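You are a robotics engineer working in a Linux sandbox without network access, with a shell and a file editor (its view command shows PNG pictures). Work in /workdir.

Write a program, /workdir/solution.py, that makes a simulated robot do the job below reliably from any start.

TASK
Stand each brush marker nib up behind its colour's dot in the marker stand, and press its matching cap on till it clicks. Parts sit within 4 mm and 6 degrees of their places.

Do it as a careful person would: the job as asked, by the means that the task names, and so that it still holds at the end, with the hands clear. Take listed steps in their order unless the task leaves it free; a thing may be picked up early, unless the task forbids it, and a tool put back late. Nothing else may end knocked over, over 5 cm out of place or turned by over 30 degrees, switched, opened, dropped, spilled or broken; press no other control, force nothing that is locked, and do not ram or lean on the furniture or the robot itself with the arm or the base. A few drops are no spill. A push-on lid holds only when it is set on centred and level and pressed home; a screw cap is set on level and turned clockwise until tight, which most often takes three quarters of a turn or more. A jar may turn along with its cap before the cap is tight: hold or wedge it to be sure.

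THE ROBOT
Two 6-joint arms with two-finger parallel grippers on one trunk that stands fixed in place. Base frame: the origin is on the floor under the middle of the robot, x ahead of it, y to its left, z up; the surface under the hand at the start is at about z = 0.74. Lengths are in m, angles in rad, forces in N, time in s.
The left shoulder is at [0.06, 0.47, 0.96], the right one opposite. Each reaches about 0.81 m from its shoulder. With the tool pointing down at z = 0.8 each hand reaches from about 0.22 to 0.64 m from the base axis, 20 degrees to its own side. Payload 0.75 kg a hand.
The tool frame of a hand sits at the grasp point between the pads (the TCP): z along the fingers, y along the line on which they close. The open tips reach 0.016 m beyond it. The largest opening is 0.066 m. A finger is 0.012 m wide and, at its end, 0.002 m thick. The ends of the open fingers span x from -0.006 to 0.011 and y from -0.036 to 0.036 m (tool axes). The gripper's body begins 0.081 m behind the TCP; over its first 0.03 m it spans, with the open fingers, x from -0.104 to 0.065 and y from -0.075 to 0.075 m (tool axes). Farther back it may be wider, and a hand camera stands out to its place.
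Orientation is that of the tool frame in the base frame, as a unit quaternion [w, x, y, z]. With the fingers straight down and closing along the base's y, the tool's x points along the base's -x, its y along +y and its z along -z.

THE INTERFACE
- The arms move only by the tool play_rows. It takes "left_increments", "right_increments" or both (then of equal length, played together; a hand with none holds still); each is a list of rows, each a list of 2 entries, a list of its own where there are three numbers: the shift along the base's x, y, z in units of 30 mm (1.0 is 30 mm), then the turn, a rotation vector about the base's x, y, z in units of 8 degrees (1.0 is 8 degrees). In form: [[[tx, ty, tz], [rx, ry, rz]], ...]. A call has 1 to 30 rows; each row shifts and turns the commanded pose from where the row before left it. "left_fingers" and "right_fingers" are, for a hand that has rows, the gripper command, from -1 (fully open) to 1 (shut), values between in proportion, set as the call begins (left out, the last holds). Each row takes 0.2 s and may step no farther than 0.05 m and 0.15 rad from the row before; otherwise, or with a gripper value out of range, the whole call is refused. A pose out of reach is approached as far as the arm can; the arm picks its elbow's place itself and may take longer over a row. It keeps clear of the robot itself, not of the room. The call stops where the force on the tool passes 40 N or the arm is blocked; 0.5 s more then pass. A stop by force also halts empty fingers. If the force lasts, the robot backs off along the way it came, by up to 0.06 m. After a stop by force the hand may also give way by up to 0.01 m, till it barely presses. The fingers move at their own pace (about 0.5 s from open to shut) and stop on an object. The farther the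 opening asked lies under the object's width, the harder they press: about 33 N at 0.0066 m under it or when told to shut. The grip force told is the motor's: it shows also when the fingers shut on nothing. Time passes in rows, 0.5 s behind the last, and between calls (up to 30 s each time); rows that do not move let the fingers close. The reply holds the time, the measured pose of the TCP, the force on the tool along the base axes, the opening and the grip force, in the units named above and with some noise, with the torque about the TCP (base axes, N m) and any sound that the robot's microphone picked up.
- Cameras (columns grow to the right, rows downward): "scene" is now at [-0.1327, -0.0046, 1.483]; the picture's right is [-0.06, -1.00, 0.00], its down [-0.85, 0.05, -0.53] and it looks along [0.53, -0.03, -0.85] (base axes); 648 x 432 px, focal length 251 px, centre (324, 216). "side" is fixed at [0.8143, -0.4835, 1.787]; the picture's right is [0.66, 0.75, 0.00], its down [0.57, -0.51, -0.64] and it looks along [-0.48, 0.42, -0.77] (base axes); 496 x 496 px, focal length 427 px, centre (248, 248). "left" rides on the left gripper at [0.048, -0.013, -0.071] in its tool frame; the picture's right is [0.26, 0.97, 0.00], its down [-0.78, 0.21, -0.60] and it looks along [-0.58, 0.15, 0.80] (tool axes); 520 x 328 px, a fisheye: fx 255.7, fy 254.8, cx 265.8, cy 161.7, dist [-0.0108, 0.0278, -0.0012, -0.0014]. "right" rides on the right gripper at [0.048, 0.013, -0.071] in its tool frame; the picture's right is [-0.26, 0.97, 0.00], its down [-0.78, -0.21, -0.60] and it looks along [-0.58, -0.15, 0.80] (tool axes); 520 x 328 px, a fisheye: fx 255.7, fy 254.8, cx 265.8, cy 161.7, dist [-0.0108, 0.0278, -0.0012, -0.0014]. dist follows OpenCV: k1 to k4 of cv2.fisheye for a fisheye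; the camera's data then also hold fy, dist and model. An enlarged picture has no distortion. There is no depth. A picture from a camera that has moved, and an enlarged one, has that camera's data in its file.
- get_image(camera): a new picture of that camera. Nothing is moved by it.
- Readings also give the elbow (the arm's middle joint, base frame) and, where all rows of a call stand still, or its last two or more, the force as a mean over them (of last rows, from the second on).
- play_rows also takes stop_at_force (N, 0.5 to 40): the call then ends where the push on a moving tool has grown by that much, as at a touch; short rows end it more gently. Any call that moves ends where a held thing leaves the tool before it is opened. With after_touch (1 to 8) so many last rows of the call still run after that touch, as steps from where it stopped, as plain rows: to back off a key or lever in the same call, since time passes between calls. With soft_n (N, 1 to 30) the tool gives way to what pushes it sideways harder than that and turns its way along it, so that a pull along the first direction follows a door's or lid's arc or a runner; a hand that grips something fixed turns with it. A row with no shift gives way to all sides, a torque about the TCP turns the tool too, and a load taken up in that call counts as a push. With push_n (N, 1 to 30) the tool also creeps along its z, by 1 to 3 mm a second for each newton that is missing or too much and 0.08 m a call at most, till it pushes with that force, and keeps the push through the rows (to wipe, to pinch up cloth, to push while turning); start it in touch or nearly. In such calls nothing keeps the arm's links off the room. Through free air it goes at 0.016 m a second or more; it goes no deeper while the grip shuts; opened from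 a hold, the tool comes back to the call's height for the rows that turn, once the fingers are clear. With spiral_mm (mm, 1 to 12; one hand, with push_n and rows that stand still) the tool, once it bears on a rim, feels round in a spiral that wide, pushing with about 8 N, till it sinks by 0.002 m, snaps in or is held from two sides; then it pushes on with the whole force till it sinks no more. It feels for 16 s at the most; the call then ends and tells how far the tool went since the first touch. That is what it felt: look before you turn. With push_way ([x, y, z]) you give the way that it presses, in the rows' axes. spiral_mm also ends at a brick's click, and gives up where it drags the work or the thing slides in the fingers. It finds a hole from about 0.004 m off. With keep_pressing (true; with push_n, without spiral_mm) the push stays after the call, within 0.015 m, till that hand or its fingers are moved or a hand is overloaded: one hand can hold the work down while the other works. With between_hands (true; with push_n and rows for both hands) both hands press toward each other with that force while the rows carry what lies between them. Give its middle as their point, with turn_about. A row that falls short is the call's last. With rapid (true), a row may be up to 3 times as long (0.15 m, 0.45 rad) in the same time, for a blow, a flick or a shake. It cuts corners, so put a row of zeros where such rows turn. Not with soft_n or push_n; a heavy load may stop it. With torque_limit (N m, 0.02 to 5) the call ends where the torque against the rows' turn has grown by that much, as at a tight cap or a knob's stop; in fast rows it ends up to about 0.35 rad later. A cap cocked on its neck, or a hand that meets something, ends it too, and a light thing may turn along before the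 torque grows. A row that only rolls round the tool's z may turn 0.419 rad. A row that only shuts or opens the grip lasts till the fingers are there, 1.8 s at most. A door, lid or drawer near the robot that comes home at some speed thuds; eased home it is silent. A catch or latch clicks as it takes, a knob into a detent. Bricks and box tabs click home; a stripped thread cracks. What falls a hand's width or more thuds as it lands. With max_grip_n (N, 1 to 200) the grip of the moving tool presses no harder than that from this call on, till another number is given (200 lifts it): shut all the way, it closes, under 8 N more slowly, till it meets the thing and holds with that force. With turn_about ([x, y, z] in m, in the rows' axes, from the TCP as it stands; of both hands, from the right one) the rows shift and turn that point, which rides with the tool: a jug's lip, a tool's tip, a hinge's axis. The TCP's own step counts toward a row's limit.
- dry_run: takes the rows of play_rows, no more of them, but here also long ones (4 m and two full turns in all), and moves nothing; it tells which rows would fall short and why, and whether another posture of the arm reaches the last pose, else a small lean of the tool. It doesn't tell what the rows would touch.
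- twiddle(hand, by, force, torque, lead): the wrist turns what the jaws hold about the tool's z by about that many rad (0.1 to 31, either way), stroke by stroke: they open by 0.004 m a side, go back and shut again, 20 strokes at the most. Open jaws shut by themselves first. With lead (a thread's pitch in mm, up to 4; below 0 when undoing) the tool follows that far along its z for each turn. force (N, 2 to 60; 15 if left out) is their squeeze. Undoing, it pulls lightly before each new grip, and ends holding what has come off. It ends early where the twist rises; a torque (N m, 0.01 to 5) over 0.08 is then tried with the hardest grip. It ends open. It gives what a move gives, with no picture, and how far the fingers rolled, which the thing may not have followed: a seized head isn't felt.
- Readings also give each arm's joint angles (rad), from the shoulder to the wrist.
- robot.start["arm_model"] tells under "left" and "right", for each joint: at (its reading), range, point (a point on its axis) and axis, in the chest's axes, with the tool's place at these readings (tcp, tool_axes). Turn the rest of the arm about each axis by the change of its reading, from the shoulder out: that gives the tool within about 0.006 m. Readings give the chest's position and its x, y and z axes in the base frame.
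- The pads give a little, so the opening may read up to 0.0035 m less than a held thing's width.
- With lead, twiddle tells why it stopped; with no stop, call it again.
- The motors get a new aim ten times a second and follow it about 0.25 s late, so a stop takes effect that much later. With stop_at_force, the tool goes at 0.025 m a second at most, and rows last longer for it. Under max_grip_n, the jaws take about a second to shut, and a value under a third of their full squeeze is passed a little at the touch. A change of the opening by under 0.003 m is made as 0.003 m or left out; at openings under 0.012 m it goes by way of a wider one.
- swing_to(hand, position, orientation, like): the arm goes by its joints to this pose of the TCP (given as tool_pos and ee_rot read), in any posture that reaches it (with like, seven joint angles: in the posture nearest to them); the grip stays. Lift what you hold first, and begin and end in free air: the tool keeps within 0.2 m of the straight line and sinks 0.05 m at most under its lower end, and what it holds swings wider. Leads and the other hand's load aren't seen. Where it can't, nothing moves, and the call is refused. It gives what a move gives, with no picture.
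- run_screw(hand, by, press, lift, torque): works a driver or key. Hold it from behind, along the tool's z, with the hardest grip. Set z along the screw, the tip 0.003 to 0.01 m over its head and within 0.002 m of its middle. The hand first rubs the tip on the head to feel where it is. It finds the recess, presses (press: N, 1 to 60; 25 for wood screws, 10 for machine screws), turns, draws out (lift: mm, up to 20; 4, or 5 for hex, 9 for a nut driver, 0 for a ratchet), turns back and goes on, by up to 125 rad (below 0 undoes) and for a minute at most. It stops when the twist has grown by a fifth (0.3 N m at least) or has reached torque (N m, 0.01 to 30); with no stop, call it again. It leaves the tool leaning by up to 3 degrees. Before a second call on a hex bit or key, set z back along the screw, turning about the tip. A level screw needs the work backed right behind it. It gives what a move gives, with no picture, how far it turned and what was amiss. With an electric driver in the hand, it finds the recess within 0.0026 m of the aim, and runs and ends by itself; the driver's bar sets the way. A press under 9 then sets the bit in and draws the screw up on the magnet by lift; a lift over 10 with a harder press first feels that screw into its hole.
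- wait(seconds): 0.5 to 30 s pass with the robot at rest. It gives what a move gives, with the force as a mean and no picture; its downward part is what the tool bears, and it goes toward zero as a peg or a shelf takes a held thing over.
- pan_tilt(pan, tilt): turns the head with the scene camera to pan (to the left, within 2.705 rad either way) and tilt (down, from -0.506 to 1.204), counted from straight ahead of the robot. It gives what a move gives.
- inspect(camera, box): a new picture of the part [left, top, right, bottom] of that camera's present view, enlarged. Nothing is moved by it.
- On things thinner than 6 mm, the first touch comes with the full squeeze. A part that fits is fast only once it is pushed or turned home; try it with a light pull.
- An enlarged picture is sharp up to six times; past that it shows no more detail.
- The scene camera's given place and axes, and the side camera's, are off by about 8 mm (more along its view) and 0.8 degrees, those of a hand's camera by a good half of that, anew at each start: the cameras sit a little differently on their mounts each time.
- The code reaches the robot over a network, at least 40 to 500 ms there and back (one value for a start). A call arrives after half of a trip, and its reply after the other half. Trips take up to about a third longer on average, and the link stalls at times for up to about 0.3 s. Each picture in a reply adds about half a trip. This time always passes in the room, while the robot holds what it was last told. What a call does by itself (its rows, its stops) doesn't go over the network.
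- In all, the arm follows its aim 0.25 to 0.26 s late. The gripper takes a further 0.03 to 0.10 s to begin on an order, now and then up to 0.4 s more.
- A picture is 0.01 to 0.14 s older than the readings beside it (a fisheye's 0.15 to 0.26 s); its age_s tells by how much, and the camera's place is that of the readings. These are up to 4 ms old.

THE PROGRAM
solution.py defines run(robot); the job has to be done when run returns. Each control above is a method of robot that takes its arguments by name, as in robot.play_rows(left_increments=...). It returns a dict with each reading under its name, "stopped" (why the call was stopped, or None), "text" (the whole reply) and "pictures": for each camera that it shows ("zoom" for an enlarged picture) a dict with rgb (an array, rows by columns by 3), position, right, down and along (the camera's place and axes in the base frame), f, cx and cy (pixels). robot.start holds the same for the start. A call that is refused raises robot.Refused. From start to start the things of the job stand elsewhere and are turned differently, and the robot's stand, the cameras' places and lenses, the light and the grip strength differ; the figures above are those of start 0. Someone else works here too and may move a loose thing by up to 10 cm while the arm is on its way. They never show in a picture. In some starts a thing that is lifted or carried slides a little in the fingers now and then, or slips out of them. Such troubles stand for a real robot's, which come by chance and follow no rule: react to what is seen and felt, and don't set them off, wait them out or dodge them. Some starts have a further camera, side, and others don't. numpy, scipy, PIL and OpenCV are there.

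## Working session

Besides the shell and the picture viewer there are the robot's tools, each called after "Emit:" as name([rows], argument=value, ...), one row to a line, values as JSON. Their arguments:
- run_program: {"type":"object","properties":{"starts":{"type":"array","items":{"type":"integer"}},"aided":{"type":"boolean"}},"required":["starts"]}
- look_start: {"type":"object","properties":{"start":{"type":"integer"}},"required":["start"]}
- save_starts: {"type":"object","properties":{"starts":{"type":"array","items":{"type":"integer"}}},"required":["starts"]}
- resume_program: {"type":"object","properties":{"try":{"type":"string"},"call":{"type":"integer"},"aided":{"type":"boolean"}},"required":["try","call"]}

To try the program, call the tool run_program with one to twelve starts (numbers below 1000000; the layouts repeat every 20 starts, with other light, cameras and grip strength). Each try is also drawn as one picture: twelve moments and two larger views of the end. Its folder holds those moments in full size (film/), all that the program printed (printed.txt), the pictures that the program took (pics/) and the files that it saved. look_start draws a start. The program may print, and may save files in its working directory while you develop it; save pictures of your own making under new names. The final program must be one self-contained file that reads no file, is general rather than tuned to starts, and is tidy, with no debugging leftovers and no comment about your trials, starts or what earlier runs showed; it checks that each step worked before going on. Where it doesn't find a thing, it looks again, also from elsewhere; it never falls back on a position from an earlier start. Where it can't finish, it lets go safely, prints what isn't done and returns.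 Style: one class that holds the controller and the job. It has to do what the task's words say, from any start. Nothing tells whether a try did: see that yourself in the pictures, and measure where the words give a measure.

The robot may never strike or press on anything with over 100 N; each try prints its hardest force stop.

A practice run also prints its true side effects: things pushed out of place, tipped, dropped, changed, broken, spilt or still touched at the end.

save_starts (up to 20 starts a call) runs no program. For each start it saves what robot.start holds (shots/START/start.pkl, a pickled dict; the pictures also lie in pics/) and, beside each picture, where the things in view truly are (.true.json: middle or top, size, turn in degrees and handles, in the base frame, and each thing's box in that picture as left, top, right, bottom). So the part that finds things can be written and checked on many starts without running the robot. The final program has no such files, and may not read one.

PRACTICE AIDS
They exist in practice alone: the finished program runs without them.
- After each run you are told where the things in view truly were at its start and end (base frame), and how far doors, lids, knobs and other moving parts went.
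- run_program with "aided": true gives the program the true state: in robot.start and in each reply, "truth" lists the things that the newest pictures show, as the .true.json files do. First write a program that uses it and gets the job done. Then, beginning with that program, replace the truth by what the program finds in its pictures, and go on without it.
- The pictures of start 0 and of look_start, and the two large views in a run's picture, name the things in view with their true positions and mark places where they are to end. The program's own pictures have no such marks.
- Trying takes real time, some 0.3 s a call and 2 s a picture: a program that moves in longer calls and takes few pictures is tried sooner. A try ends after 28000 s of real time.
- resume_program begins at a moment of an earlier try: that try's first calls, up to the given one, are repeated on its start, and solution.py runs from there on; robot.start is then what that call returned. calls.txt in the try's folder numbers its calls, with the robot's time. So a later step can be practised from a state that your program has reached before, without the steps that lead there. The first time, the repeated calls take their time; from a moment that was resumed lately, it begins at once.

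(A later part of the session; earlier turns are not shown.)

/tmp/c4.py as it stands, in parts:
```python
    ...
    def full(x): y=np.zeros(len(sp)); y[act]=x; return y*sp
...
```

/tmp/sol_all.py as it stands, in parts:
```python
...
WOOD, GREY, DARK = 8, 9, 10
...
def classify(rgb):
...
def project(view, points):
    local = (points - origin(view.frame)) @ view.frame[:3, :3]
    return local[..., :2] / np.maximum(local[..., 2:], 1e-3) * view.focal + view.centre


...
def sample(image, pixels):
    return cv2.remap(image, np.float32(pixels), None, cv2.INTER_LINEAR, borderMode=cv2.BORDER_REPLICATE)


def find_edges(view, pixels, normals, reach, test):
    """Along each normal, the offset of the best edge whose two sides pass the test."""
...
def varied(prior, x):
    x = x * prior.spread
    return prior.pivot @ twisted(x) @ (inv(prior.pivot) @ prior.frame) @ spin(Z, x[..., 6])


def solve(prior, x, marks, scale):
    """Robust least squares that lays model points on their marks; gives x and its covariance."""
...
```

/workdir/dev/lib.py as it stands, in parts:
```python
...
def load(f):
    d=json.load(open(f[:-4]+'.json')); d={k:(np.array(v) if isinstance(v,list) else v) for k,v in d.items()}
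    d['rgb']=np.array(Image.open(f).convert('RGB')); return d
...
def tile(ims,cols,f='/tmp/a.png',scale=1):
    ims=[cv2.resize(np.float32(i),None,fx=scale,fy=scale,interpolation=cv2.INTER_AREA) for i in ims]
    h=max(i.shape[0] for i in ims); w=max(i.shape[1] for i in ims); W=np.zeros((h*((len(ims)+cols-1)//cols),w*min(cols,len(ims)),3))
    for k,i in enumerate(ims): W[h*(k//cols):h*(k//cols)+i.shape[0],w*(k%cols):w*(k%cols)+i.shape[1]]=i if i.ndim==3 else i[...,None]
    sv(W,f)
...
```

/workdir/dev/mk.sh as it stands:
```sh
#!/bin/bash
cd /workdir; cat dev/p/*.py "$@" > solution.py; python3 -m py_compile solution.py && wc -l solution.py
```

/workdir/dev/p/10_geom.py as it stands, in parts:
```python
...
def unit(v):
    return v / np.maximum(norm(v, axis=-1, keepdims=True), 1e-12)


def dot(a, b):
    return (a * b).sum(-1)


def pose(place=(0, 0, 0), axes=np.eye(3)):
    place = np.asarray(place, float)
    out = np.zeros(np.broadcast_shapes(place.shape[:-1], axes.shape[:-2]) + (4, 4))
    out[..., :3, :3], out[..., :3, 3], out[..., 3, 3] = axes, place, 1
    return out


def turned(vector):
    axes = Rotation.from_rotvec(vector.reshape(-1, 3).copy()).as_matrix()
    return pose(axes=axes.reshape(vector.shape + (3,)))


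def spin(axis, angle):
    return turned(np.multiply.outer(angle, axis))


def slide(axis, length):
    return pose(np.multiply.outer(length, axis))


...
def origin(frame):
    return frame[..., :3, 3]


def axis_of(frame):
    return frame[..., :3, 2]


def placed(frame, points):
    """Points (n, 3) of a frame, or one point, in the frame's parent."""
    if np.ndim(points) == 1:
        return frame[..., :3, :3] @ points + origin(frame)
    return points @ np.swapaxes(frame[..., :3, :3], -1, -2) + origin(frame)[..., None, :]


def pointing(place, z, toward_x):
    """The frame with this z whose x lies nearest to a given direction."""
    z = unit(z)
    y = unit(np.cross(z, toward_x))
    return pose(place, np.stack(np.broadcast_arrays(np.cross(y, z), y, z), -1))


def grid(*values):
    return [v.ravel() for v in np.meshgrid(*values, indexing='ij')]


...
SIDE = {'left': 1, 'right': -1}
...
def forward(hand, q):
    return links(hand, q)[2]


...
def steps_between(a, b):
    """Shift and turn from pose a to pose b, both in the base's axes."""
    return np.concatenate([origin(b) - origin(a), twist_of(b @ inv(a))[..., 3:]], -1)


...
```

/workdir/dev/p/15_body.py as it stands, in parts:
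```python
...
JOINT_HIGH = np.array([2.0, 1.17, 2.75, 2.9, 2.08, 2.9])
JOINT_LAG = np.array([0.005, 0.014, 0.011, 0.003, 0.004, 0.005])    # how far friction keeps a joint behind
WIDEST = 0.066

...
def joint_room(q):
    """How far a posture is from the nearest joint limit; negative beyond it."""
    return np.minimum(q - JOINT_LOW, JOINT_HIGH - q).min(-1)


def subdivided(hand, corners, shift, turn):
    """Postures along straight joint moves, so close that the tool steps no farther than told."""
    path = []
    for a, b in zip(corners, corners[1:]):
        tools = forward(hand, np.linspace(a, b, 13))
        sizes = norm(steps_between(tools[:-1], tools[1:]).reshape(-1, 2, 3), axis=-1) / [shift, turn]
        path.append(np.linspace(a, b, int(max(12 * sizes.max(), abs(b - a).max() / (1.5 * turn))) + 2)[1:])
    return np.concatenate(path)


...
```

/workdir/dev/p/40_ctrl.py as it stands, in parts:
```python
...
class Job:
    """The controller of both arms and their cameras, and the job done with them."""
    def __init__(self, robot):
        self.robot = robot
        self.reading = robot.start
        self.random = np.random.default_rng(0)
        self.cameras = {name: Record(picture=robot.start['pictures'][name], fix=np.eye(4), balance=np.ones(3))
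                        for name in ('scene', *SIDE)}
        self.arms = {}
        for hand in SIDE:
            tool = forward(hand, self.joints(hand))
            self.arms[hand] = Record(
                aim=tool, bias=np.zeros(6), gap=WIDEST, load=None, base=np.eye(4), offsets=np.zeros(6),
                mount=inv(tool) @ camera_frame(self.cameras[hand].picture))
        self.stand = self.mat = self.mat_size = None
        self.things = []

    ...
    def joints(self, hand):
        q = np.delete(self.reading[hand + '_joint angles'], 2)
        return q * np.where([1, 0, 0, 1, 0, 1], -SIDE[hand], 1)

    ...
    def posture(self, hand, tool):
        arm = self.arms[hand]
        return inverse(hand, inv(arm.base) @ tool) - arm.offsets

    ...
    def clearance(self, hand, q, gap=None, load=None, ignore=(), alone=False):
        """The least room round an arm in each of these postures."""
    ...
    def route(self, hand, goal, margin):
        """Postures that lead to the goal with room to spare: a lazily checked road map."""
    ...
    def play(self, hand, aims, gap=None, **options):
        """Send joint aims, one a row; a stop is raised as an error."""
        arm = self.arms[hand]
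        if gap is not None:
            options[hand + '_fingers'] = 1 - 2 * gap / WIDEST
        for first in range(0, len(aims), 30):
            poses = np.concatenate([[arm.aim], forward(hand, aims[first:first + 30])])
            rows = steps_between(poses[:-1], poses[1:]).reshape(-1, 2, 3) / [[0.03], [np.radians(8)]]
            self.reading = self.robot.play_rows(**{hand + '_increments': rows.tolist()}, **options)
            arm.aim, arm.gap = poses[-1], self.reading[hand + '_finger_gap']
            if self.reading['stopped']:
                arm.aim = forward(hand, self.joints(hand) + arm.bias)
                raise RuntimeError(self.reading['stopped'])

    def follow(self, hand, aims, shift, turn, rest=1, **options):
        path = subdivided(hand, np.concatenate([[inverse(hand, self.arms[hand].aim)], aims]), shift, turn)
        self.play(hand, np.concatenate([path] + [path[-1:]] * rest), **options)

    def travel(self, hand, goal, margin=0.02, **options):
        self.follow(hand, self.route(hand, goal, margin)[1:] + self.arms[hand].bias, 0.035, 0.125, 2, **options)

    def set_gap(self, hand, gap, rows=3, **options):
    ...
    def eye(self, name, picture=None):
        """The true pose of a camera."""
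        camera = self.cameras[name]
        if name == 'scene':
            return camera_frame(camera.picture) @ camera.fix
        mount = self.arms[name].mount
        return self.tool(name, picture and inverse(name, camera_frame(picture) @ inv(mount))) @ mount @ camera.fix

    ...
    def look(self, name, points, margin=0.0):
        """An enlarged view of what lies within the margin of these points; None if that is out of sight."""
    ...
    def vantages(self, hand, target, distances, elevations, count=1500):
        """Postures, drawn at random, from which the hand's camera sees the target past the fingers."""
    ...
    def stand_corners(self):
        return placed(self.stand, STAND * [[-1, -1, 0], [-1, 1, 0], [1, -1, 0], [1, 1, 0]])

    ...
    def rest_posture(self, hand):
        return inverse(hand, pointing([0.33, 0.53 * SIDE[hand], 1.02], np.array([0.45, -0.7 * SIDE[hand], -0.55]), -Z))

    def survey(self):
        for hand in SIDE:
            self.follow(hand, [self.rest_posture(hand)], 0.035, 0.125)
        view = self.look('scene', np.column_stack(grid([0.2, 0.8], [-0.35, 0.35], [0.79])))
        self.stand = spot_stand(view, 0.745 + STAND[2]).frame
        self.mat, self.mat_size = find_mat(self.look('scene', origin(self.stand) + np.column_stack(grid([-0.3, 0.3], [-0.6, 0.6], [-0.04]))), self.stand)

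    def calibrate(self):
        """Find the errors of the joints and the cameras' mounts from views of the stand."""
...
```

```bash
cd /workdir; python3 - <<'E'
import pickle,numpy as np
L=pickle.load(open('runs/007_start0/log.pkl','rb'))
c=np.array([l[0] for l in L])*1e3; m=np.array([l[1] for l in L])*1e3
for i in range(6):
    print(i,'cmd',*['%.0f'%v for v in c[:53,i]]); print('  got',*['%.0f'%v for v in m[:53,i]])
for i in range(3):
    print(i,*['%.0f:%.0f'%(a,b) for a,b in zip(c[53+10*i:63+10*i,i],m[53+10*i:63+10*i,i])])
E
sed -n '48,56p' runs/007_start0/calls.txt
```

```text
0 cmd 0 2 3 5 6 8 10 11 13 14 16 16 14 13 11 10 8 6 5 3 2 0 -2 -3 -5 -6 -8 -10 -11 -13 -14 -16 -16 -14 -13 -11 -10 -8 -6 -5 -3 -2 0 2 3 5 6 8 10 11 13 14 16
  got 0 0 0 0 0 0 2 5 5 7 9 9 9 9 9 9 9 9 9 7 7 2 2 2 0 -2 -3 -3 -5 -10 -10 -12 -12 -12 -12 -12 -12 -12 -12 -12 -12 -10 -10 -9 -5 -5 -5 -2 0 2 7 7 7
1 cmd 0 4 9 13 18 22 26 31 35 40 44 44 40 35 31 26 22 18 13 9 4 0 -4 -9 -13 -18 -22 -26 -31 -35 -40 -44 -44 -40 -35 -31 -26 -22 -18 -13 -9 -4 0 4 9 13 18 22 26 31 35 40 44
  got 2 4 5 11 16 19 25 28 33 33 38 38 40 40 40 40 40 37 33 32 26 23 18 12 9 4 -2 -5 -10 -10 -17 -21 -21 -21 -21 -21 -21 -21 -21 -16 -14 -9 -5 -2 5 11 12 18 23 26 32 37 38
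2 cmd 0 4 7 11 14 18 22 25 29 32 36 36 32 29 25 22 18 14 11 7 4 0 -4 -7 -11 -14 -18 -22 -25 -29 -32 -36 -36 -32 -29 -25 -22 -18 -14 -11 -7 -4 0 4 7 11 14 18 22 25 29 32 36
  got 2 2 1 1 1 1 6 8 9 18 20 20 21 21 21 20 16 15 9 6 1 -5 -5 -6 -13 -15 -19 -24 -27 -34 -36 -41 -43 -43 -43 -43 -38 -36 -34 -27 -20 -20 -15 -12 -10 -5 -1 1 8 13 15 15 18
3 cmd 0 1 3 4 6 7 8 10 11 13 14 14 13 11 10 8 7 6 4 3 1 0 -1 -3 -4 -6 -7 -8 -10 -11 -13 -14 -14 -13 -11 -10 -8 -7 -6 -4 -3 -1 0 1 3 4 6 7 8 10 11 13 14
  got -127 -149 -137 -142 -121 -123 -127 -123 -141 -118 -130 -130 -123 -125 -132 -125 -160 -144 -127 -134 -137 -151 -148 -149 -161 -151 -175 -177 -168 -188 -184 -184 -182 -177 -186 -158 -153 -165 -163 -151 -146 -161 -155 -146 -128 -130 -161 -141 -121 -113 -113 -118 -134
4 cmd 0 2 4 5 7 9 11 13 14 16 18 18 16 14 13 11 9 7 5 4 2 0 -2 -4 -5 -7 -9 -11 -13 -14 -16 -18 -18 -16 -14 -13 -11 -9 -7 -5 -4 -2 0 2 4 5 7 9 11 13 14 16 18
  got -9 -11 -13 -11 -13 -13 -2 -6 -8 -4 -1 -1 5 -1 -6 -9 -8 -13 -11 -13 -15 -13 -15 -16 -18 -20 -27 -30 -30 -30 -30 -32 -32 -32 -30 -30 -29 -27 -27 -20 -20 -20 -18 -16 -16 -6 -6 -9 -6 -4 -4 -2 3
5 cmd 0 2 3 5 6 8 10 11 13 14 16 16 14 13 11 10 8 6 5 3 2 0 -2 -3 -5 -6 -8 -10 -11 -13 -14 -16 -16 -14 -13 -11 -10 -8 -6 -5 -3 -2 0 2 3 5 6 8 10 11 13 14 16
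  got 124 147 138 150 131 138 138 143 157 140 155 155 143 148 154 145 171 154 136 138 140 150 147 148 152 143 159 157 145 159 155 155 154 147 159 134 138 143 147 136 138 152 150 145 134 131 166 152 138 133 134 138 157
0 -12:-10 -16:-14 -18:-14 -19:-17 0:-7 6:-2 10:0 11:2 13:5 14:5
1 -33:-17 -44:-26 -48:-30 -53:-33 0:-2 18:16 26:25 31:28 35:32 40:37
2 -27:-29 -36:-38 -40:-40 -43:-43 0:-13 14:1 22:11 25:13 29:16 32:20
48 112.8 s play_rows
49 115.2 s play_rows
50 115.5 s inspect
51 122.2 s play_rows
52 125.0 s play_rows
53 125.9 s play_rows
54 126.7 s play_rows
55 127.6 s play_rows
56 128.4 s play_rows
```

```bash
cd /workdir; cat > dev/p/30_things.py <<'E'
# ---------------------------------------------------------------- markers and caps

def lathe(corners, *rings):
    """The corners of a convex part from its rings (height, radius)."""
    circle = placed(spin(Z, np.arange(corners) * 2 * np.pi / corners), X)
    return np.concatenate([circle * radius + height * Z for height, radius in rings])


# A thing's frame sits at the end that is to point down; z runs along the thing.
MARKER = Record(name='marker', length=0.132, body=0.105, radius=0.007, rest=0.006,
                parts=[lathe(6, (0, 0.0059), (0.001, 0.00693), (0.105, 0.00693)),
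                       lathe(12, (0.120, 0.0027), (0.132, 0.0005))])
CAP = Record(name='cap', length=0.035, body=0.035, radius=0.008, rest=0.008,
             parts=[lathe(24, (0, 0.008), (0.035, 0.008))])


def core(thing):
    """The ends of a rod that, with the thing's radius, fills the thing."""
    return placed(thing.frame, np.outer([0.004, thing.shape.length - 0.004], Z))


def load_balls(load):
    heights = np.linspace(0.005, load.shape.length - 0.005, round(load.shape.length / 0.012))
    return np.column_stack([placed(load.hold, np.outer(heights, Z)), np.full(len(heights), load.shape.radius)])


def lying(shape, middle, heading):
    return pose(middle) @ spin(Z, heading + np.pi / 2) @ spin(X, np.pi / 2) @ slide(Z, -shape.body / 2)


def hull(view, points):
    """Indices and pixels of the points that bound the picture of a convex part."""
    pixels = project(view, points).clip(-1e4, 1e4)
    order = cv2.convexHull(np.float32(pixels), returnPoints=False)[:, 0]
    return order, pixels[order]


def pixels_per_metre(view, point):
    return view.focal / max((point - origin(view.frame)) @ axis_of(view.frame), 0.03)


def blanked(view, parts):
    """The view with these convex parts painted black, as if something hid them."""
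    cover = np.zeros(view.labels.shape, np.uint8)
    for points in parts:
        if ((points - origin(view.frame)) @ axis_of(view.frame) > 0.01).all():
            outline = np.int32(hull(view, points)[1].round())
            cv2.fillConvexPoly(cover, outline, 1)
            cv2.polylines(cover, [outline], True, 1, 1 + int(0.003 * pixels_per_metre(view, points.mean(0))))
    return Record(**{**vars(view), 'rgb': view.rgb * (1 - cover)[..., None], 'labels': np.where(cover, DARK, view.labels)})


def probes(shape, frames, eye):
    """For each pose, points just within and just outside the outline that the eye sees."""
    axis, foot = axis_of(frames)[:, None], origin(frames)[:, None]
    heights = np.linspace(0.003, shape.body - 0.003, 6)
    spine = foot + axis * np.r_[heights, heights, 0, 0, 0, shape.body, shape.body, shape.body][:, None]
    sight = unit(spine - eye)
    across = unit(np.cross(sight, axis))
    along = np.cross(across, sight) * np.repeat([0, -1, 1], [12, 3, 3])[:, None]
    sideways = across * np.r_[[-1] * 6, [1] * 6, [-0.4, 0, 0.4] * 2][:, None]
    bulge = shape.radius * abs(dot(sight, axis))[..., None]
    return [spine + sideways * (shape.radius + step) + along * (bulge + step) for step in (-0.003, 0.003)]


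def likeness(shape, colour, views, near):
    """A function that tells, for poses, how well each view shows the thing there (up to about 1)."""
    masks = [cv2.GaussianBlur(np.float32(view.labels == colour), (0, 0), 0.0015 * pixels_per_metre(view, near))
             for view in views]

    def scores(frames):
        sides = [[sample(mask, project(view, points)) for points in probes(shape, frames, origin(view.frame))]
                 for view, mask in zip(views, masks)]
        return np.array([(within - outside).mean(-1) for within, outside in sides])

    return scores


def search(prior, scores, random, count=500):
    """The best of many drawn poses, drawn ever closer round the good ones."""
    x = random.normal(size=(count, 7)) * np.linspace(0, 2, count)[:, None]
    for shrink in range(1, 9):
        merit = scores(varied(prior, x)).sum(0) - 0.004 * dot(x, x)
        best = x[np.argsort(-merit)[:20]]
        steps = random.normal(size=(300, 7)) * random.uniform(0, 0.7 ** shrink, (300, 1))
        x = np.concatenate([best, best.repeat(15, 0) + steps])
    return best[0]


def thing_marks(view, shape, colour, frame, reach):
    """Edges of the right colour near the outline that the thing would have."""
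    scale = pixels_per_metre(view, placed(frame, shape.body / 2 * Z))
    points, normals = [], []
    for part in shape.parts:
        order, pixels = hull(view, placed(frame, part))
        loop = part[np.r_[order, order[0]]]
        arc = np.r_[0, np.cumsum(norm(np.diff(loop, axis=0), axis=1))]
        stations = np.arange(0.001, arc[-1], 0.002)
        points.append(np.column_stack([np.interp(stations, arc, column) for column in loop.T]))
        normals.append(unit(np.roll(pixels, -1, 0) - pixels)[np.searchsorted(arc, stations) - 1, ::-1] * [1, -1])
    points, normals = np.concatenate(points), np.concatenate(normals)
    pixels = project(view, placed(frame, points))

    def test(inner, outer, inner_rgb, outer_rgb):
        return (inner == colour) & (outer != colour) & (outer_rgb.max(-1) > 45)

    offsets, found = find_edges(view, pixels, normals, 2 + int(reach * scale), test)
    return Record(view=view, points=points[found], pixels=(pixels + normals * offsets[:, None])[found],
                  normals=normals[found], noise=0.3 + 0.0003 * scale, sought=len(points))


def fit_thing(shape, colour, prior, views, random):
    """The pose that fits the views best, its doubt, and the share of the outline that each view bears out."""
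    scores = likeness(shape, colour, views, origin(prior.frame))
    x = search(prior, scores, random)
    for reach in (0.003, 0.002, 0.001):
        marks = [thing_marks(view, shape, colour, varied(prior, x), reach) for view in views]
        x, covariance, errors = solve(prior, x, marks, 1500 * reach)
    borne_out = np.split(abs(errors) < 2, np.cumsum([len(m.points) for m in marks]))
    feet = origin(varied(prior, x + np.linalg.cholesky(covariance).T))
    frame = varied(prior, x)
    return Record(frame=frame, likeness=scores(frame[None])[:, 0], doubt=norm(feet - origin(frame), axis=0),
                  shares=np.array([good.sum() / m.sought for good, m in zip(borne_out, marks)]))


E
python3 - <<'E'
import re
s=open('/workdir/dev/p/40_ctrl.py').read()
s=s.replace("""                aim=tool, bias=np.zeros(6),""","""                aim=forward(hand, lifted(hand, self.joints(hand))), bias=np.zeros(6),""")
s=s.replace("arm.aim = forward(hand, self.joints(hand) + arm.bias)","arm.aim = forward(hand, lifted(hand, self.joints(hand)))")
s=s.replace("""        self.follow(hand, self.route(hand, goal, margin)[1:] + self.arms[hand].bias, 0.035, 0.125, 2, **options)
""","""        \"\"\"A long move through free air; it ends within some millimetres of the goal.\"\"\"
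        self.follow(hand, lifted(hand, self.route(hand, goal, margin)[1:]), 0.035, 0.125, 2, **options)
        self.arms[hand].bias = np.zeros(6)

    def glide(self, hand, goal, speed=0.05, free=True, **options):
        \"\"\"A short straight move, with each joint aimed beyond its goal by as much as it lags.\"\"\"
        arm, start, tool = self.arms[hand], self.joints(hand), self.tool(hand)
        way = np.outer(np.linspace(0, 1, 5), steps_between(tool, goal))
        q = self.posture(hand, pose(origin(tool) + way[:, :3]) @ turned(way[:, 3:]) @ pose(axes=tool[:3, :3]))
        lead = JOINT_LAG * ((q[-1] - start) / 0.0015).clip(-1, 1) ** 3
        aims = lifted(hand, q) + arm.bias + lead
        self.follow(hand, aims if norm(way[-1, :3]) > 0.012 else aims[-1:], 0.2 * speed, 0.06, **options)
        if free:
            moved = self.joints(hand) - start
            slack = aims[-1] - arm.bias - lifted(hand, self.joints(hand))
            arm.bias += 0.8 * (slack - np.where(abs(moved) > 0.0025, JOINT_LAG * np.sign(moved),
                                                slack.clip(-JOINT_LAG, JOINT_LAG)))

    def settle(self, hand, goal, tolerance=(0.0007, 0.0007, 0.0015), point=np.zeros(3)):
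        \"\"\"Glide until a point that rides with the tool is where the goal has it; gives the miss.\"\"\"
        for attempt in range(10):
            self.glide(hand, goal)
            miss = placed(self.tool(hand), point) - placed(goal, point)
            if norm(miss / tolerance) < 1 + 0.1 * attempt:
                break
        return miss
""")
s=s.replace("pointing([0.33, 0.53 * SIDE[hand], 1.02], np.array([0.45, -0.7 * SIDE[hand], -0.55]), -Z)","pointing([0.33, 0.54 * SIDE[hand], 0.98], np.array([0.12, -0.4 * SIDE[hand], -0.9]), -Z)")
open('/workdir/dev/p/40_ctrl.py','w').write(s)
s=open('/workdir/dev/p/15_body.py').read()
s=s.replace("JOINT_LAG = np.array([0.005, 0.014, 0.011, 0.003, 0.004, 0.005])    # how far friction keeps a joint behind\n","JOINT_LAG = np.array([0.005, 0.012, 0.009, 0.003, 0.004, 0.005])    # how far friction keeps a joint behind\nJOINT_SAG = np.array([0, 0.04, 0.035, 0.11, 0.07, 0])               # sag for each metre of the hand's lever\n")
s=s.replace("def subdivided(","""def lifted(hand, q):
    \"\"\"The aim at which the joints, sagging under the arm's weight, come to rest at q.\"\"\"
    heights = placed(forward(hand, q[..., None, :] + 1e-6 * np.eye(7, 6, -1)), -0.12 * Z)[..., 2]
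    return q + JOINT_SAG * (heights[..., 1:] - heights[..., :1]) / 1e-6


def subdivided(""")
open('/workdir/dev/p/15_body.py','w').write(s)
E
cat > dev/x2.py <<'E'
import pickle,time
np.set_printoptions(precision=1,suppress=True,linewidth=200)
def pack(v): return v and Record(rgb=np.uint8(v.rgb.round()),frame=v.frame,focal=v.focal,centre=v.centre)
def run(robot):
    j=Job(robot); j.survey(); print('misfit',j.calibrate(),j.reading['time'])
    tr={t['name']:t for t in robot.get_image(camera='scene')['truth']}; off=origin(j.stand)-tr['marker stand']['centre']-[0,0,.022]
    D={'state':{k:v for k,v in j.__dict__.items() if k not in('robot','reading')},'truth':tr,'off':off,'things':{},'close':[]}
    D['wide']=pack(j.look('scene',placed(j.mat,np.column_stack(grid([-.26,.2],[-.5,.5],[0])))))
    D['halves']=[pack(j.look('scene',placed(j.mat,np.column_stack(grid([-.26,.2],[-.05*s,.5*s],[0]))))) for s in (1,-1)]
    D['stand']={c:pack(j.look(c,j.stand_corners(),.02)) for c in j.cameras}
    for h in SIDE: robot.get_image(camera=h)
    for n,t in tr.items():
        if 'stand' in n: continue
        c=t['centre']+off; h='left' if c[1]>0 else 'right'
        D['things'][n]=[pack(j.look(k,c,.03 if 'cap' in n else .08)) for k in ('scene',h)]
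    for h in SIDE:
      for n,t in tr.items():
        c=t['centre']+off
        if 'cap' in n and t['tilt']>45 and c[1]*SIDE[h]>0:
            for sg in (1,-1):
                a=placed(spin(Z,np.radians(t['yaw'])),X)*sg
                q=j.vantages(h,c,(.15,.25),(.6,.9),6000); q=q[j.clearance(h,q)>.025]
                e=placed(j.tool(h,q),origin(j.arms[h].mount))-c
                j.travel(h,q[np.argmin(norm(q-j.joints(h),axis=1)*.1-unit(e)@a)])
                D['close'].append((n,pack(j.look(h,c,.03))))
      if h=='left':
        for k in range(6):
            T=pointing(origin(j.stand)+[-0.03,0.06,0.12]+j.random.uniform(-.04,.04,3),np.array([.7,-.5,-.6])+j.random.uniform(-.4,.4,3)*[1,1,.3],Z*(-1)**(k//3)); q=j.posture(h,T)
            if joint_room(q)<0: continue
            j.travel(h,q); o=[(origin(j.tool(h))-origin(T))*1e3]
            for i in range(4): j.glide(h,T); o.append((origin(j.tool(h))-origin(T))*1e3)
            for i in range(3): T=slide(Z,-.013)@T; j.glide(h,T,.02,False); o.append((origin(j.tool(h))-origin(T))*1e3)
            print('q4 %.2f'%q[4],*o)
      j.travel(h,j.rest_posture(h))
    pickle.dump(D,open('data.pkl','wb'))
E
dev/mk.sh dev/x2.py
```

```text
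829 solution.py
```

Emit:
run_program(starts=[9,22,37], aided=true)

```text
start 9: the program ran to its end; ended at 241 s after 152 calls; force stops 0; side effects: none; picture: runs/008_start9/film.png
truly, at the start (base frame, m): marker stand middle [0.464, -0.068, 0.77], turned 9.0 degrees; yellow brush marker middle [0.551, 0.181, 0.754], turned 109.0 degrees; orange brush marker middle [0.491, -0.368, 0.754], turned 69.0 degrees; red brush marker middle [0.442, 0.183, 0.754], turned 110.0 degrees; pink brush marker middle [0.379, -0.367, 0.754], turned 71.0 degrees; purple brush marker middle [0.551, -0.361, 0.754], turned 66.0 degrees; blue brush marker middle [0.393, 0.191, 0.754], turned 114.0 degrees; teal brush marker middle [0.439, -0.36, 0.754], turned 67.0 degrees; green brush marker middle [0.501, 0.19, 0.754], turned 113.0 degrees; yellow marker cap middle [0.318, -0.329, 0.765], turned 89.0 degrees; orange marker cap middle [0.31, 0.101, 0.756], turned -14.0 degrees; red marker cap middle [0.309, -0.448, 0.756], turned 28.0 degrees; pink marker cap middle [0.325, 0.207, 0.765], turned 89.0 degrees; purple marker cap middle [0.319, 0.243, 0.756], turned 146.0 degrees; blue marker cap middle [0.324, -0.365, 0.756], turned 49.0 degrees; teal marker cap middle [0.314, 0.174, 0.756], turned 70.0 degrees
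truly, at the end (base frame, m): marker stand middle [0.464, -0.068, 0.77], turned 9.0 degrees; yellow brush marker middle [0.551, 0.181, 0.754], turned 109.0 degrees; orange brush marker middle [0.491, -0.368, 0.754], turned 69.0 degrees; red brush marker middle [0.442, 0.183, 0.754], turned 110.0 degrees; pink brush marker middle [0.379, -0.367, 0.754], turned 71.0 degrees; purple brush marker middle [0.551, -0.361, 0.754], turned 66.0 degrees; blue brush marker middle [0.393, 0.191, 0.754], turned 114.0 degrees; teal brush marker middle [0.439, -0.36, 0.754], turned 67.0 degrees; green brush marker middle [0.501, 0.19, 0.754], turned 113.0 degrees; yellow marker cap middle [0.318, -0.329, 0.765], turned 89.0 degrees; orange marker cap middle [0.31, 0.101, 0.756], turned -14.0 degrees; red marker cap middle [0.309, -0.448, 0.756], turned 28.0 degrees; pink marker cap middle [0.325, 0.207, 0.765], turned 89.0 degrees; purple marker cap middle [0.319, 0.243, 0.756], turned 146.0 degrees; blue marker cap middle [0.324, -0.365, 0.756], turned 49.0 degrees; teal marker cap middle [0.314, 0.174, 0.756], turned 70.0 degrees
misfit 1.1336198145613186 111.1
q4 0.78 [-2.  -3.1 -5.4] [ 0.5  1.4 -3.2] [-1.2 -2.   0.3] [ 1.2  1.3 -0.8] [-0.5 -1.8  3.8] [-0.1 -0.5 -0.5] [ 0.1 -1.7  1.1] [-0.2 -0.1 -0.6]
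q4 0.70 [-1.7 -2.4 -6.5] [-0.9  1.1 -3.6] [ 2.4 -0.5  3. ] [-1.5  1.2 -2.4] [0.5 1.  0.4] [ 0.4  0.1 -0.2] [ 0.  -0.4 -1.6] [ 0.1 -1.3  0.1]
q4 0.44 [ 2.3 -4.  -5.4] [ 0.8 -0.8 -2.3] [ 0.4  0.4 -1.1] [0.4 0.4 1.2] [0.4 0.3 0.2] [-0.4  0.8  0.5] [ 0.4 -1.1  2.4] [0.3 2.  1.2]
q4 0.28 [ -3.3   0.6 -10.6] [-0.7 -1.2 -1. ] [-0.1  1.2 -1.2] [ 2.  -0.5  2.4] [-0.8  0.4 -1. ] [-0.8  0.1 -0.5] [-0.7 -0.6 -1.7] [-0.4 -0.2 -1.1]
q4 0.85 [-1.1 -0.2  4.3] [ 0.5 -0.4 -1.3] [-1.   1.  -3.3] [-1.2 -2.3 -0.4] [ 0.9 -0.4  0.2] [-0.7 -0.3  0.7] [-1.  -0.3  0.4] [-0.9 -0.1 -0. ]

start 22: the program ran to its end; ended at 284 s after 136 calls; force stops 0; side effects: none; picture: runs/008_start22/film.png
truly, at the start (base frame, m): marker stand middle [0.403, 0.006, 0.77], turned 123.0 degrees; yellow brush marker middle [0.497, 0.281, 0.754], turned 100.0 degrees; orange brush marker middle [0.452, -0.27, 0.754], turned 80.0 degrees; red brush marker middle [0.388, 0.279, 0.754], turned 101.0 degrees; pink brush marker middle [0.34, -0.272, 0.754], turned 82.0 degrees; purple brush marker middle [0.511, -0.261, 0.754], turned 76.0 degrees; blue brush marker middle [0.339, 0.287, 0.754], turned 105.0 degrees; teal brush marker middle [0.4, -0.263, 0.754], turned 77.0 degrees; green brush marker middle [0.447, 0.288, 0.754], turned 103.0 degrees; yellow marker cap middle [0.278, -0.235, 0.765], turned 91.0 degrees; orange marker cap middle [0.272, 0.197, 0.765], turned 91.0 degrees; red marker cap middle [0.294, -0.337, 0.756], turned 132.0 degrees; pink marker cap middle [0.282, 0.319, 0.756], turned -73.0 degrees; purple marker cap middle [0.27, 0.353, 0.765], turned 91.0 degrees; blue marker cap middle [0.278, -0.287, 0.765], turned 91.0 degrees; teal marker cap middle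 [0.288, 0.264, 0.756], turned 155.0 degrees
truly, at the end (base frame, m): marker stand middle [0.403, 0.006, 0.77], turned 123.0 degrees; yellow brush marker middle [0.497, 0.281, 0.754], turned 100.0 degrees; orange brush marker middle [0.452, -0.27, 0.754], turned 80.0 degrees; red brush marker middle [0.388, 0.279, 0.754], turned 101.0 degrees; pink brush marker middle [0.34, -0.272, 0.754], turned 82.0 degrees; purple brush marker middle [0.511, -0.261, 0.754], turned 76.0 degrees; blue brush marker middle [0.339, 0.287, 0.754], turned 105.0 degrees; teal brush marker middle [0.4, -0.263, 0.754], turned 77.0 degrees; green brush marker middle [0.447, 0.288, 0.754], turned 103.0 degrees; yellow marker cap middle [0.278, -0.235, 0.765], turned 91.0 degrees; orange marker cap middle [0.272, 0.197, 0.765], turned 91.0 degrees; red marker cap middle [0.294, -0.337, 0.756], turned 132.0 degrees; pink marker cap middle [0.282, 0.319, 0.756], turned -73.0 degrees; purple marker cap middle [0.27, 0.353, 0.765], turned 91.0 degrees; blue marker cap middle [0.278, -0.287, 0.765], turned 91.0 degrees; teal marker cap middle [0.288, 0.264, 0.756], turned 155.0 degrees
misfit 1.051675276805275 131.0
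q4 0.84 [ 2.8  0.6 -5. ] [ 1.1  1.8 -2.2] [-0.6 -1.5  1. ] [-0.8 -0.9 -0.3] [-0.1 -0.4  0.4] [ 0.9 -0.2  0.6] [ 0.7  1.4 -0.4] [ 2.  -1.7  1.7]
q4 0.59 [-1.4 -2.8 -5. ] [-0.2  0.5 -2.7] [ 1.1 -0.2  1. ] [-0.  -0.2  0.9] [-1.2 -2.  -0.2] [-0.3  0.6 -1.9] [ 0.1  1.7 -3. ] [-0.2  2.5 -3.2]
q4 0.42 [-1.8 -0.2 -9.6] [-0.3  0.3 -2.1] [ 0.5 -0.  -0.3] [ 0.3  0.2 -0.6] [ 0.4 -0.4  1.1] [ 0.   0.8 -0.9] [ 0.2  0.7 -0.2] [-0.5  0.4 -1.7]
q4 0.29 [ 2.7 -0.9 -3.6] [ 1.4  0.2 -0.9] [ 0.1  0.5 -1. ] [0.9 0.2 1.7] [-3.1 -2.8 -0.5] [ 0.1  1.2 -2. ] [-0.7  1.8 -2. ] [ 0.9  0.7 -0.5]

start 37: the program ran to its end; ended at 231 s after 136 calls; force stops 0; side effects: none; picture: runs/008_start37/film.png
truly, at the start (base frame, m): marker stand middle [0.514, 0.0, 0.77], turned -92.0 degrees; yellow brush marker middle [0.603, 0.268, 0.754], turned 109.0 degrees; orange brush marker middle [0.535, -0.28, 0.754], turned 66.0 degrees; red brush marker middle [0.494, 0.271, 0.754], turned 110.0 degrees; pink brush marker middle [0.423, -0.277, 0.754], turned 68.0 degrees; purple brush marker middle [0.595, -0.274, 0.754], turned 63.0 degrees; blue brush marker middle [0.445, 0.281, 0.754], turned 114.0 degrees; teal brush marker middle [0.484, -0.271, 0.754], turned 64.0 degrees; green brush marker middle [0.553, 0.278, 0.754], turned 112.0 degrees; yellow marker cap middle [0.366, -0.22, 0.756], turned 29.0 degrees; orange marker cap middle [0.374, 0.194, 0.765], turned 88.0 degrees; red marker cap middle [0.377, -0.328, 0.756], turned -77.0 degrees; pink marker cap middle [0.377, 0.298, 0.765], turned 88.0 degrees; purple marker cap middle [0.378, 0.35, 0.765], turned 88.0 degrees; blue marker cap middle [0.361, -0.29, 0.765], turned 88.0 degrees; teal marker cap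 middle [0.396, 0.263, 0.756], turned -50.0 degrees
truly, at the end (base frame, m): marker stand middle [0.514, 0.0, 0.77], turned -92.0 degrees; yellow brush marker middle [0.603, 0.268, 0.754], turned 108.0 degrees; orange brush marker middle [0.535, -0.28, 0.754], turned 67.0 degrees; red brush marker middle [0.494, 0.271, 0.754], turned 109.0 degrees; pink brush marker middle [0.423, -0.277, 0.754], turned 68.0 degrees; purple brush marker middle [0.595, -0.274, 0.754], turned 63.0 degrees; blue brush marker middle [0.445, 0.281, 0.754], turned 114.0 degrees; teal brush marker middle [0.484, -0.271, 0.754], turned 64.0 degrees; green brush marker middle [0.553, 0.278, 0.754], turned 112.0 degrees; yellow marker cap middle [0.367, -0.222, 0.756], turned -58.0 degrees; orange marker cap middle [0.374, 0.194, 0.765], turned 90.0 degrees; red marker cap middle [0.379, -0.327, 0.756], turned 8.0 degrees; pink marker cap middle [0.377, 0.298, 0.765], turned 88.0 degrees; purple marker cap middle [0.378, 0.35, 0.765], turned 88.0 degrees; blue marker cap middle [0.342, -0.253, 0.755], turned 29.0 degrees; teal marker cap middle [0.4, 0.266, 0.756], turned 37.0 degrees
misfit 1.0676388124042198 107.2
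q4 0.48 [2.  5.2 2.5] [ 2.5  1.6 -1. ] [ 0.4  0.8 -0.9] [ 0.  -1.3  0.9] [-2.1 -0.2 -1. ] [ 0.2 -1.1  2.1] [ 1.3 -1.3  0.8] [ 1.6 -1.8  2. ]
q4 0.55 [3.8 3.6 2.9] [ 2.4 -0.3 -0.9] [ 0.5  0.5 -3.5] [-0.8 -1.   2.1] [0.8 1.6 2.3] [-0.   0.7  0.3] [ 0.1 -0.1 -1.4] [-0.3  0.5 -2. ]
q4 0.24 [-0.3 -3.5 -5.6] [ 0.8 -0.5 -2.5] [-0.1  0.2  0.2] [0.4 0.  0.6] [-0.6  1.1 -0.8] [ 0.8 -1.2 -0.4] [ 0.5 -1.1  0.5] [-1.1 -1.1 -0.3]
q4 0.40 [  0.6   2.6 -12.9] [ 2.4 -0.8 -0.9] [-0.9 -0.3 -3.6] [-1.4 -1.9  1.8] [1.5 0.6 3.8] [-0.3  2.7 -4.9] [-0.1  1.4 -1.5] [ 0.7  2.2 -0.8]
```

```bash
cd /workdir; cat >> dev/lib.py <<'E'
def unpack(v,bal=1):
    if v is None: return None
    rgb=np.float32(v.rgb)*np.float32(bal); return Record(**{**vars(v),'rgb':rgb,'labels':classify(rgb)})
PAL=np.array([[255,255,0],[255,128,0],[255,0,0],[255,150,200],[150,0,255],[0,0,255],[0,220,220],[0,200,0],[110,80,50],[128,128,128],[0,0,0]])
def outline(v,shape,frame,im=None,col=(255,255,255)):
    im=np.uint8(v.rgb.clip(0,255)).copy() if im is None else im
    for p in shape.parts: cv2.polylines(im,[np.int32(hull(v,placed(frame,p))[1]*16)],True,col,1,cv2.LINE_AA,4)
    return im
E
python3 - <<'E'
import sys; sys.path.insert(0,'dev')
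from lib import *
D={n:pickle.load(open(f'runs/008_start{n}/data.pkl','rb')) for n in (9,22,37)}
d=D[9]; T=[d['wide'].rgb,d['stand']['left'].rgb,load(sorted(glob.glob('runs/008_start9/pics/*_left.png'))[-1])['rgb'],d['things']['red brush marker'][1].rgb]
T+=[d['things']['purple marker cap'][0].rgb,d['things']['purple marker cap'][1].rgb]+[v.rgb for n,v in d['close'][:2]]+[v.rgb for n,v in D[22]['close'][:4]]
print([t.shape for t in T]); tile(T,4,scale=.75)
E
```

```text
[(432, 648, 3), (520, 520, 3), (328, 520, 3), (520, 520, 3), (432, 648, 3), (520, 520, 3), (520, 520, 3), (520, 520, 3), (520, 520, 3), (520, 520, 3), (520, 520, 3), (520, 520, 3)]
```

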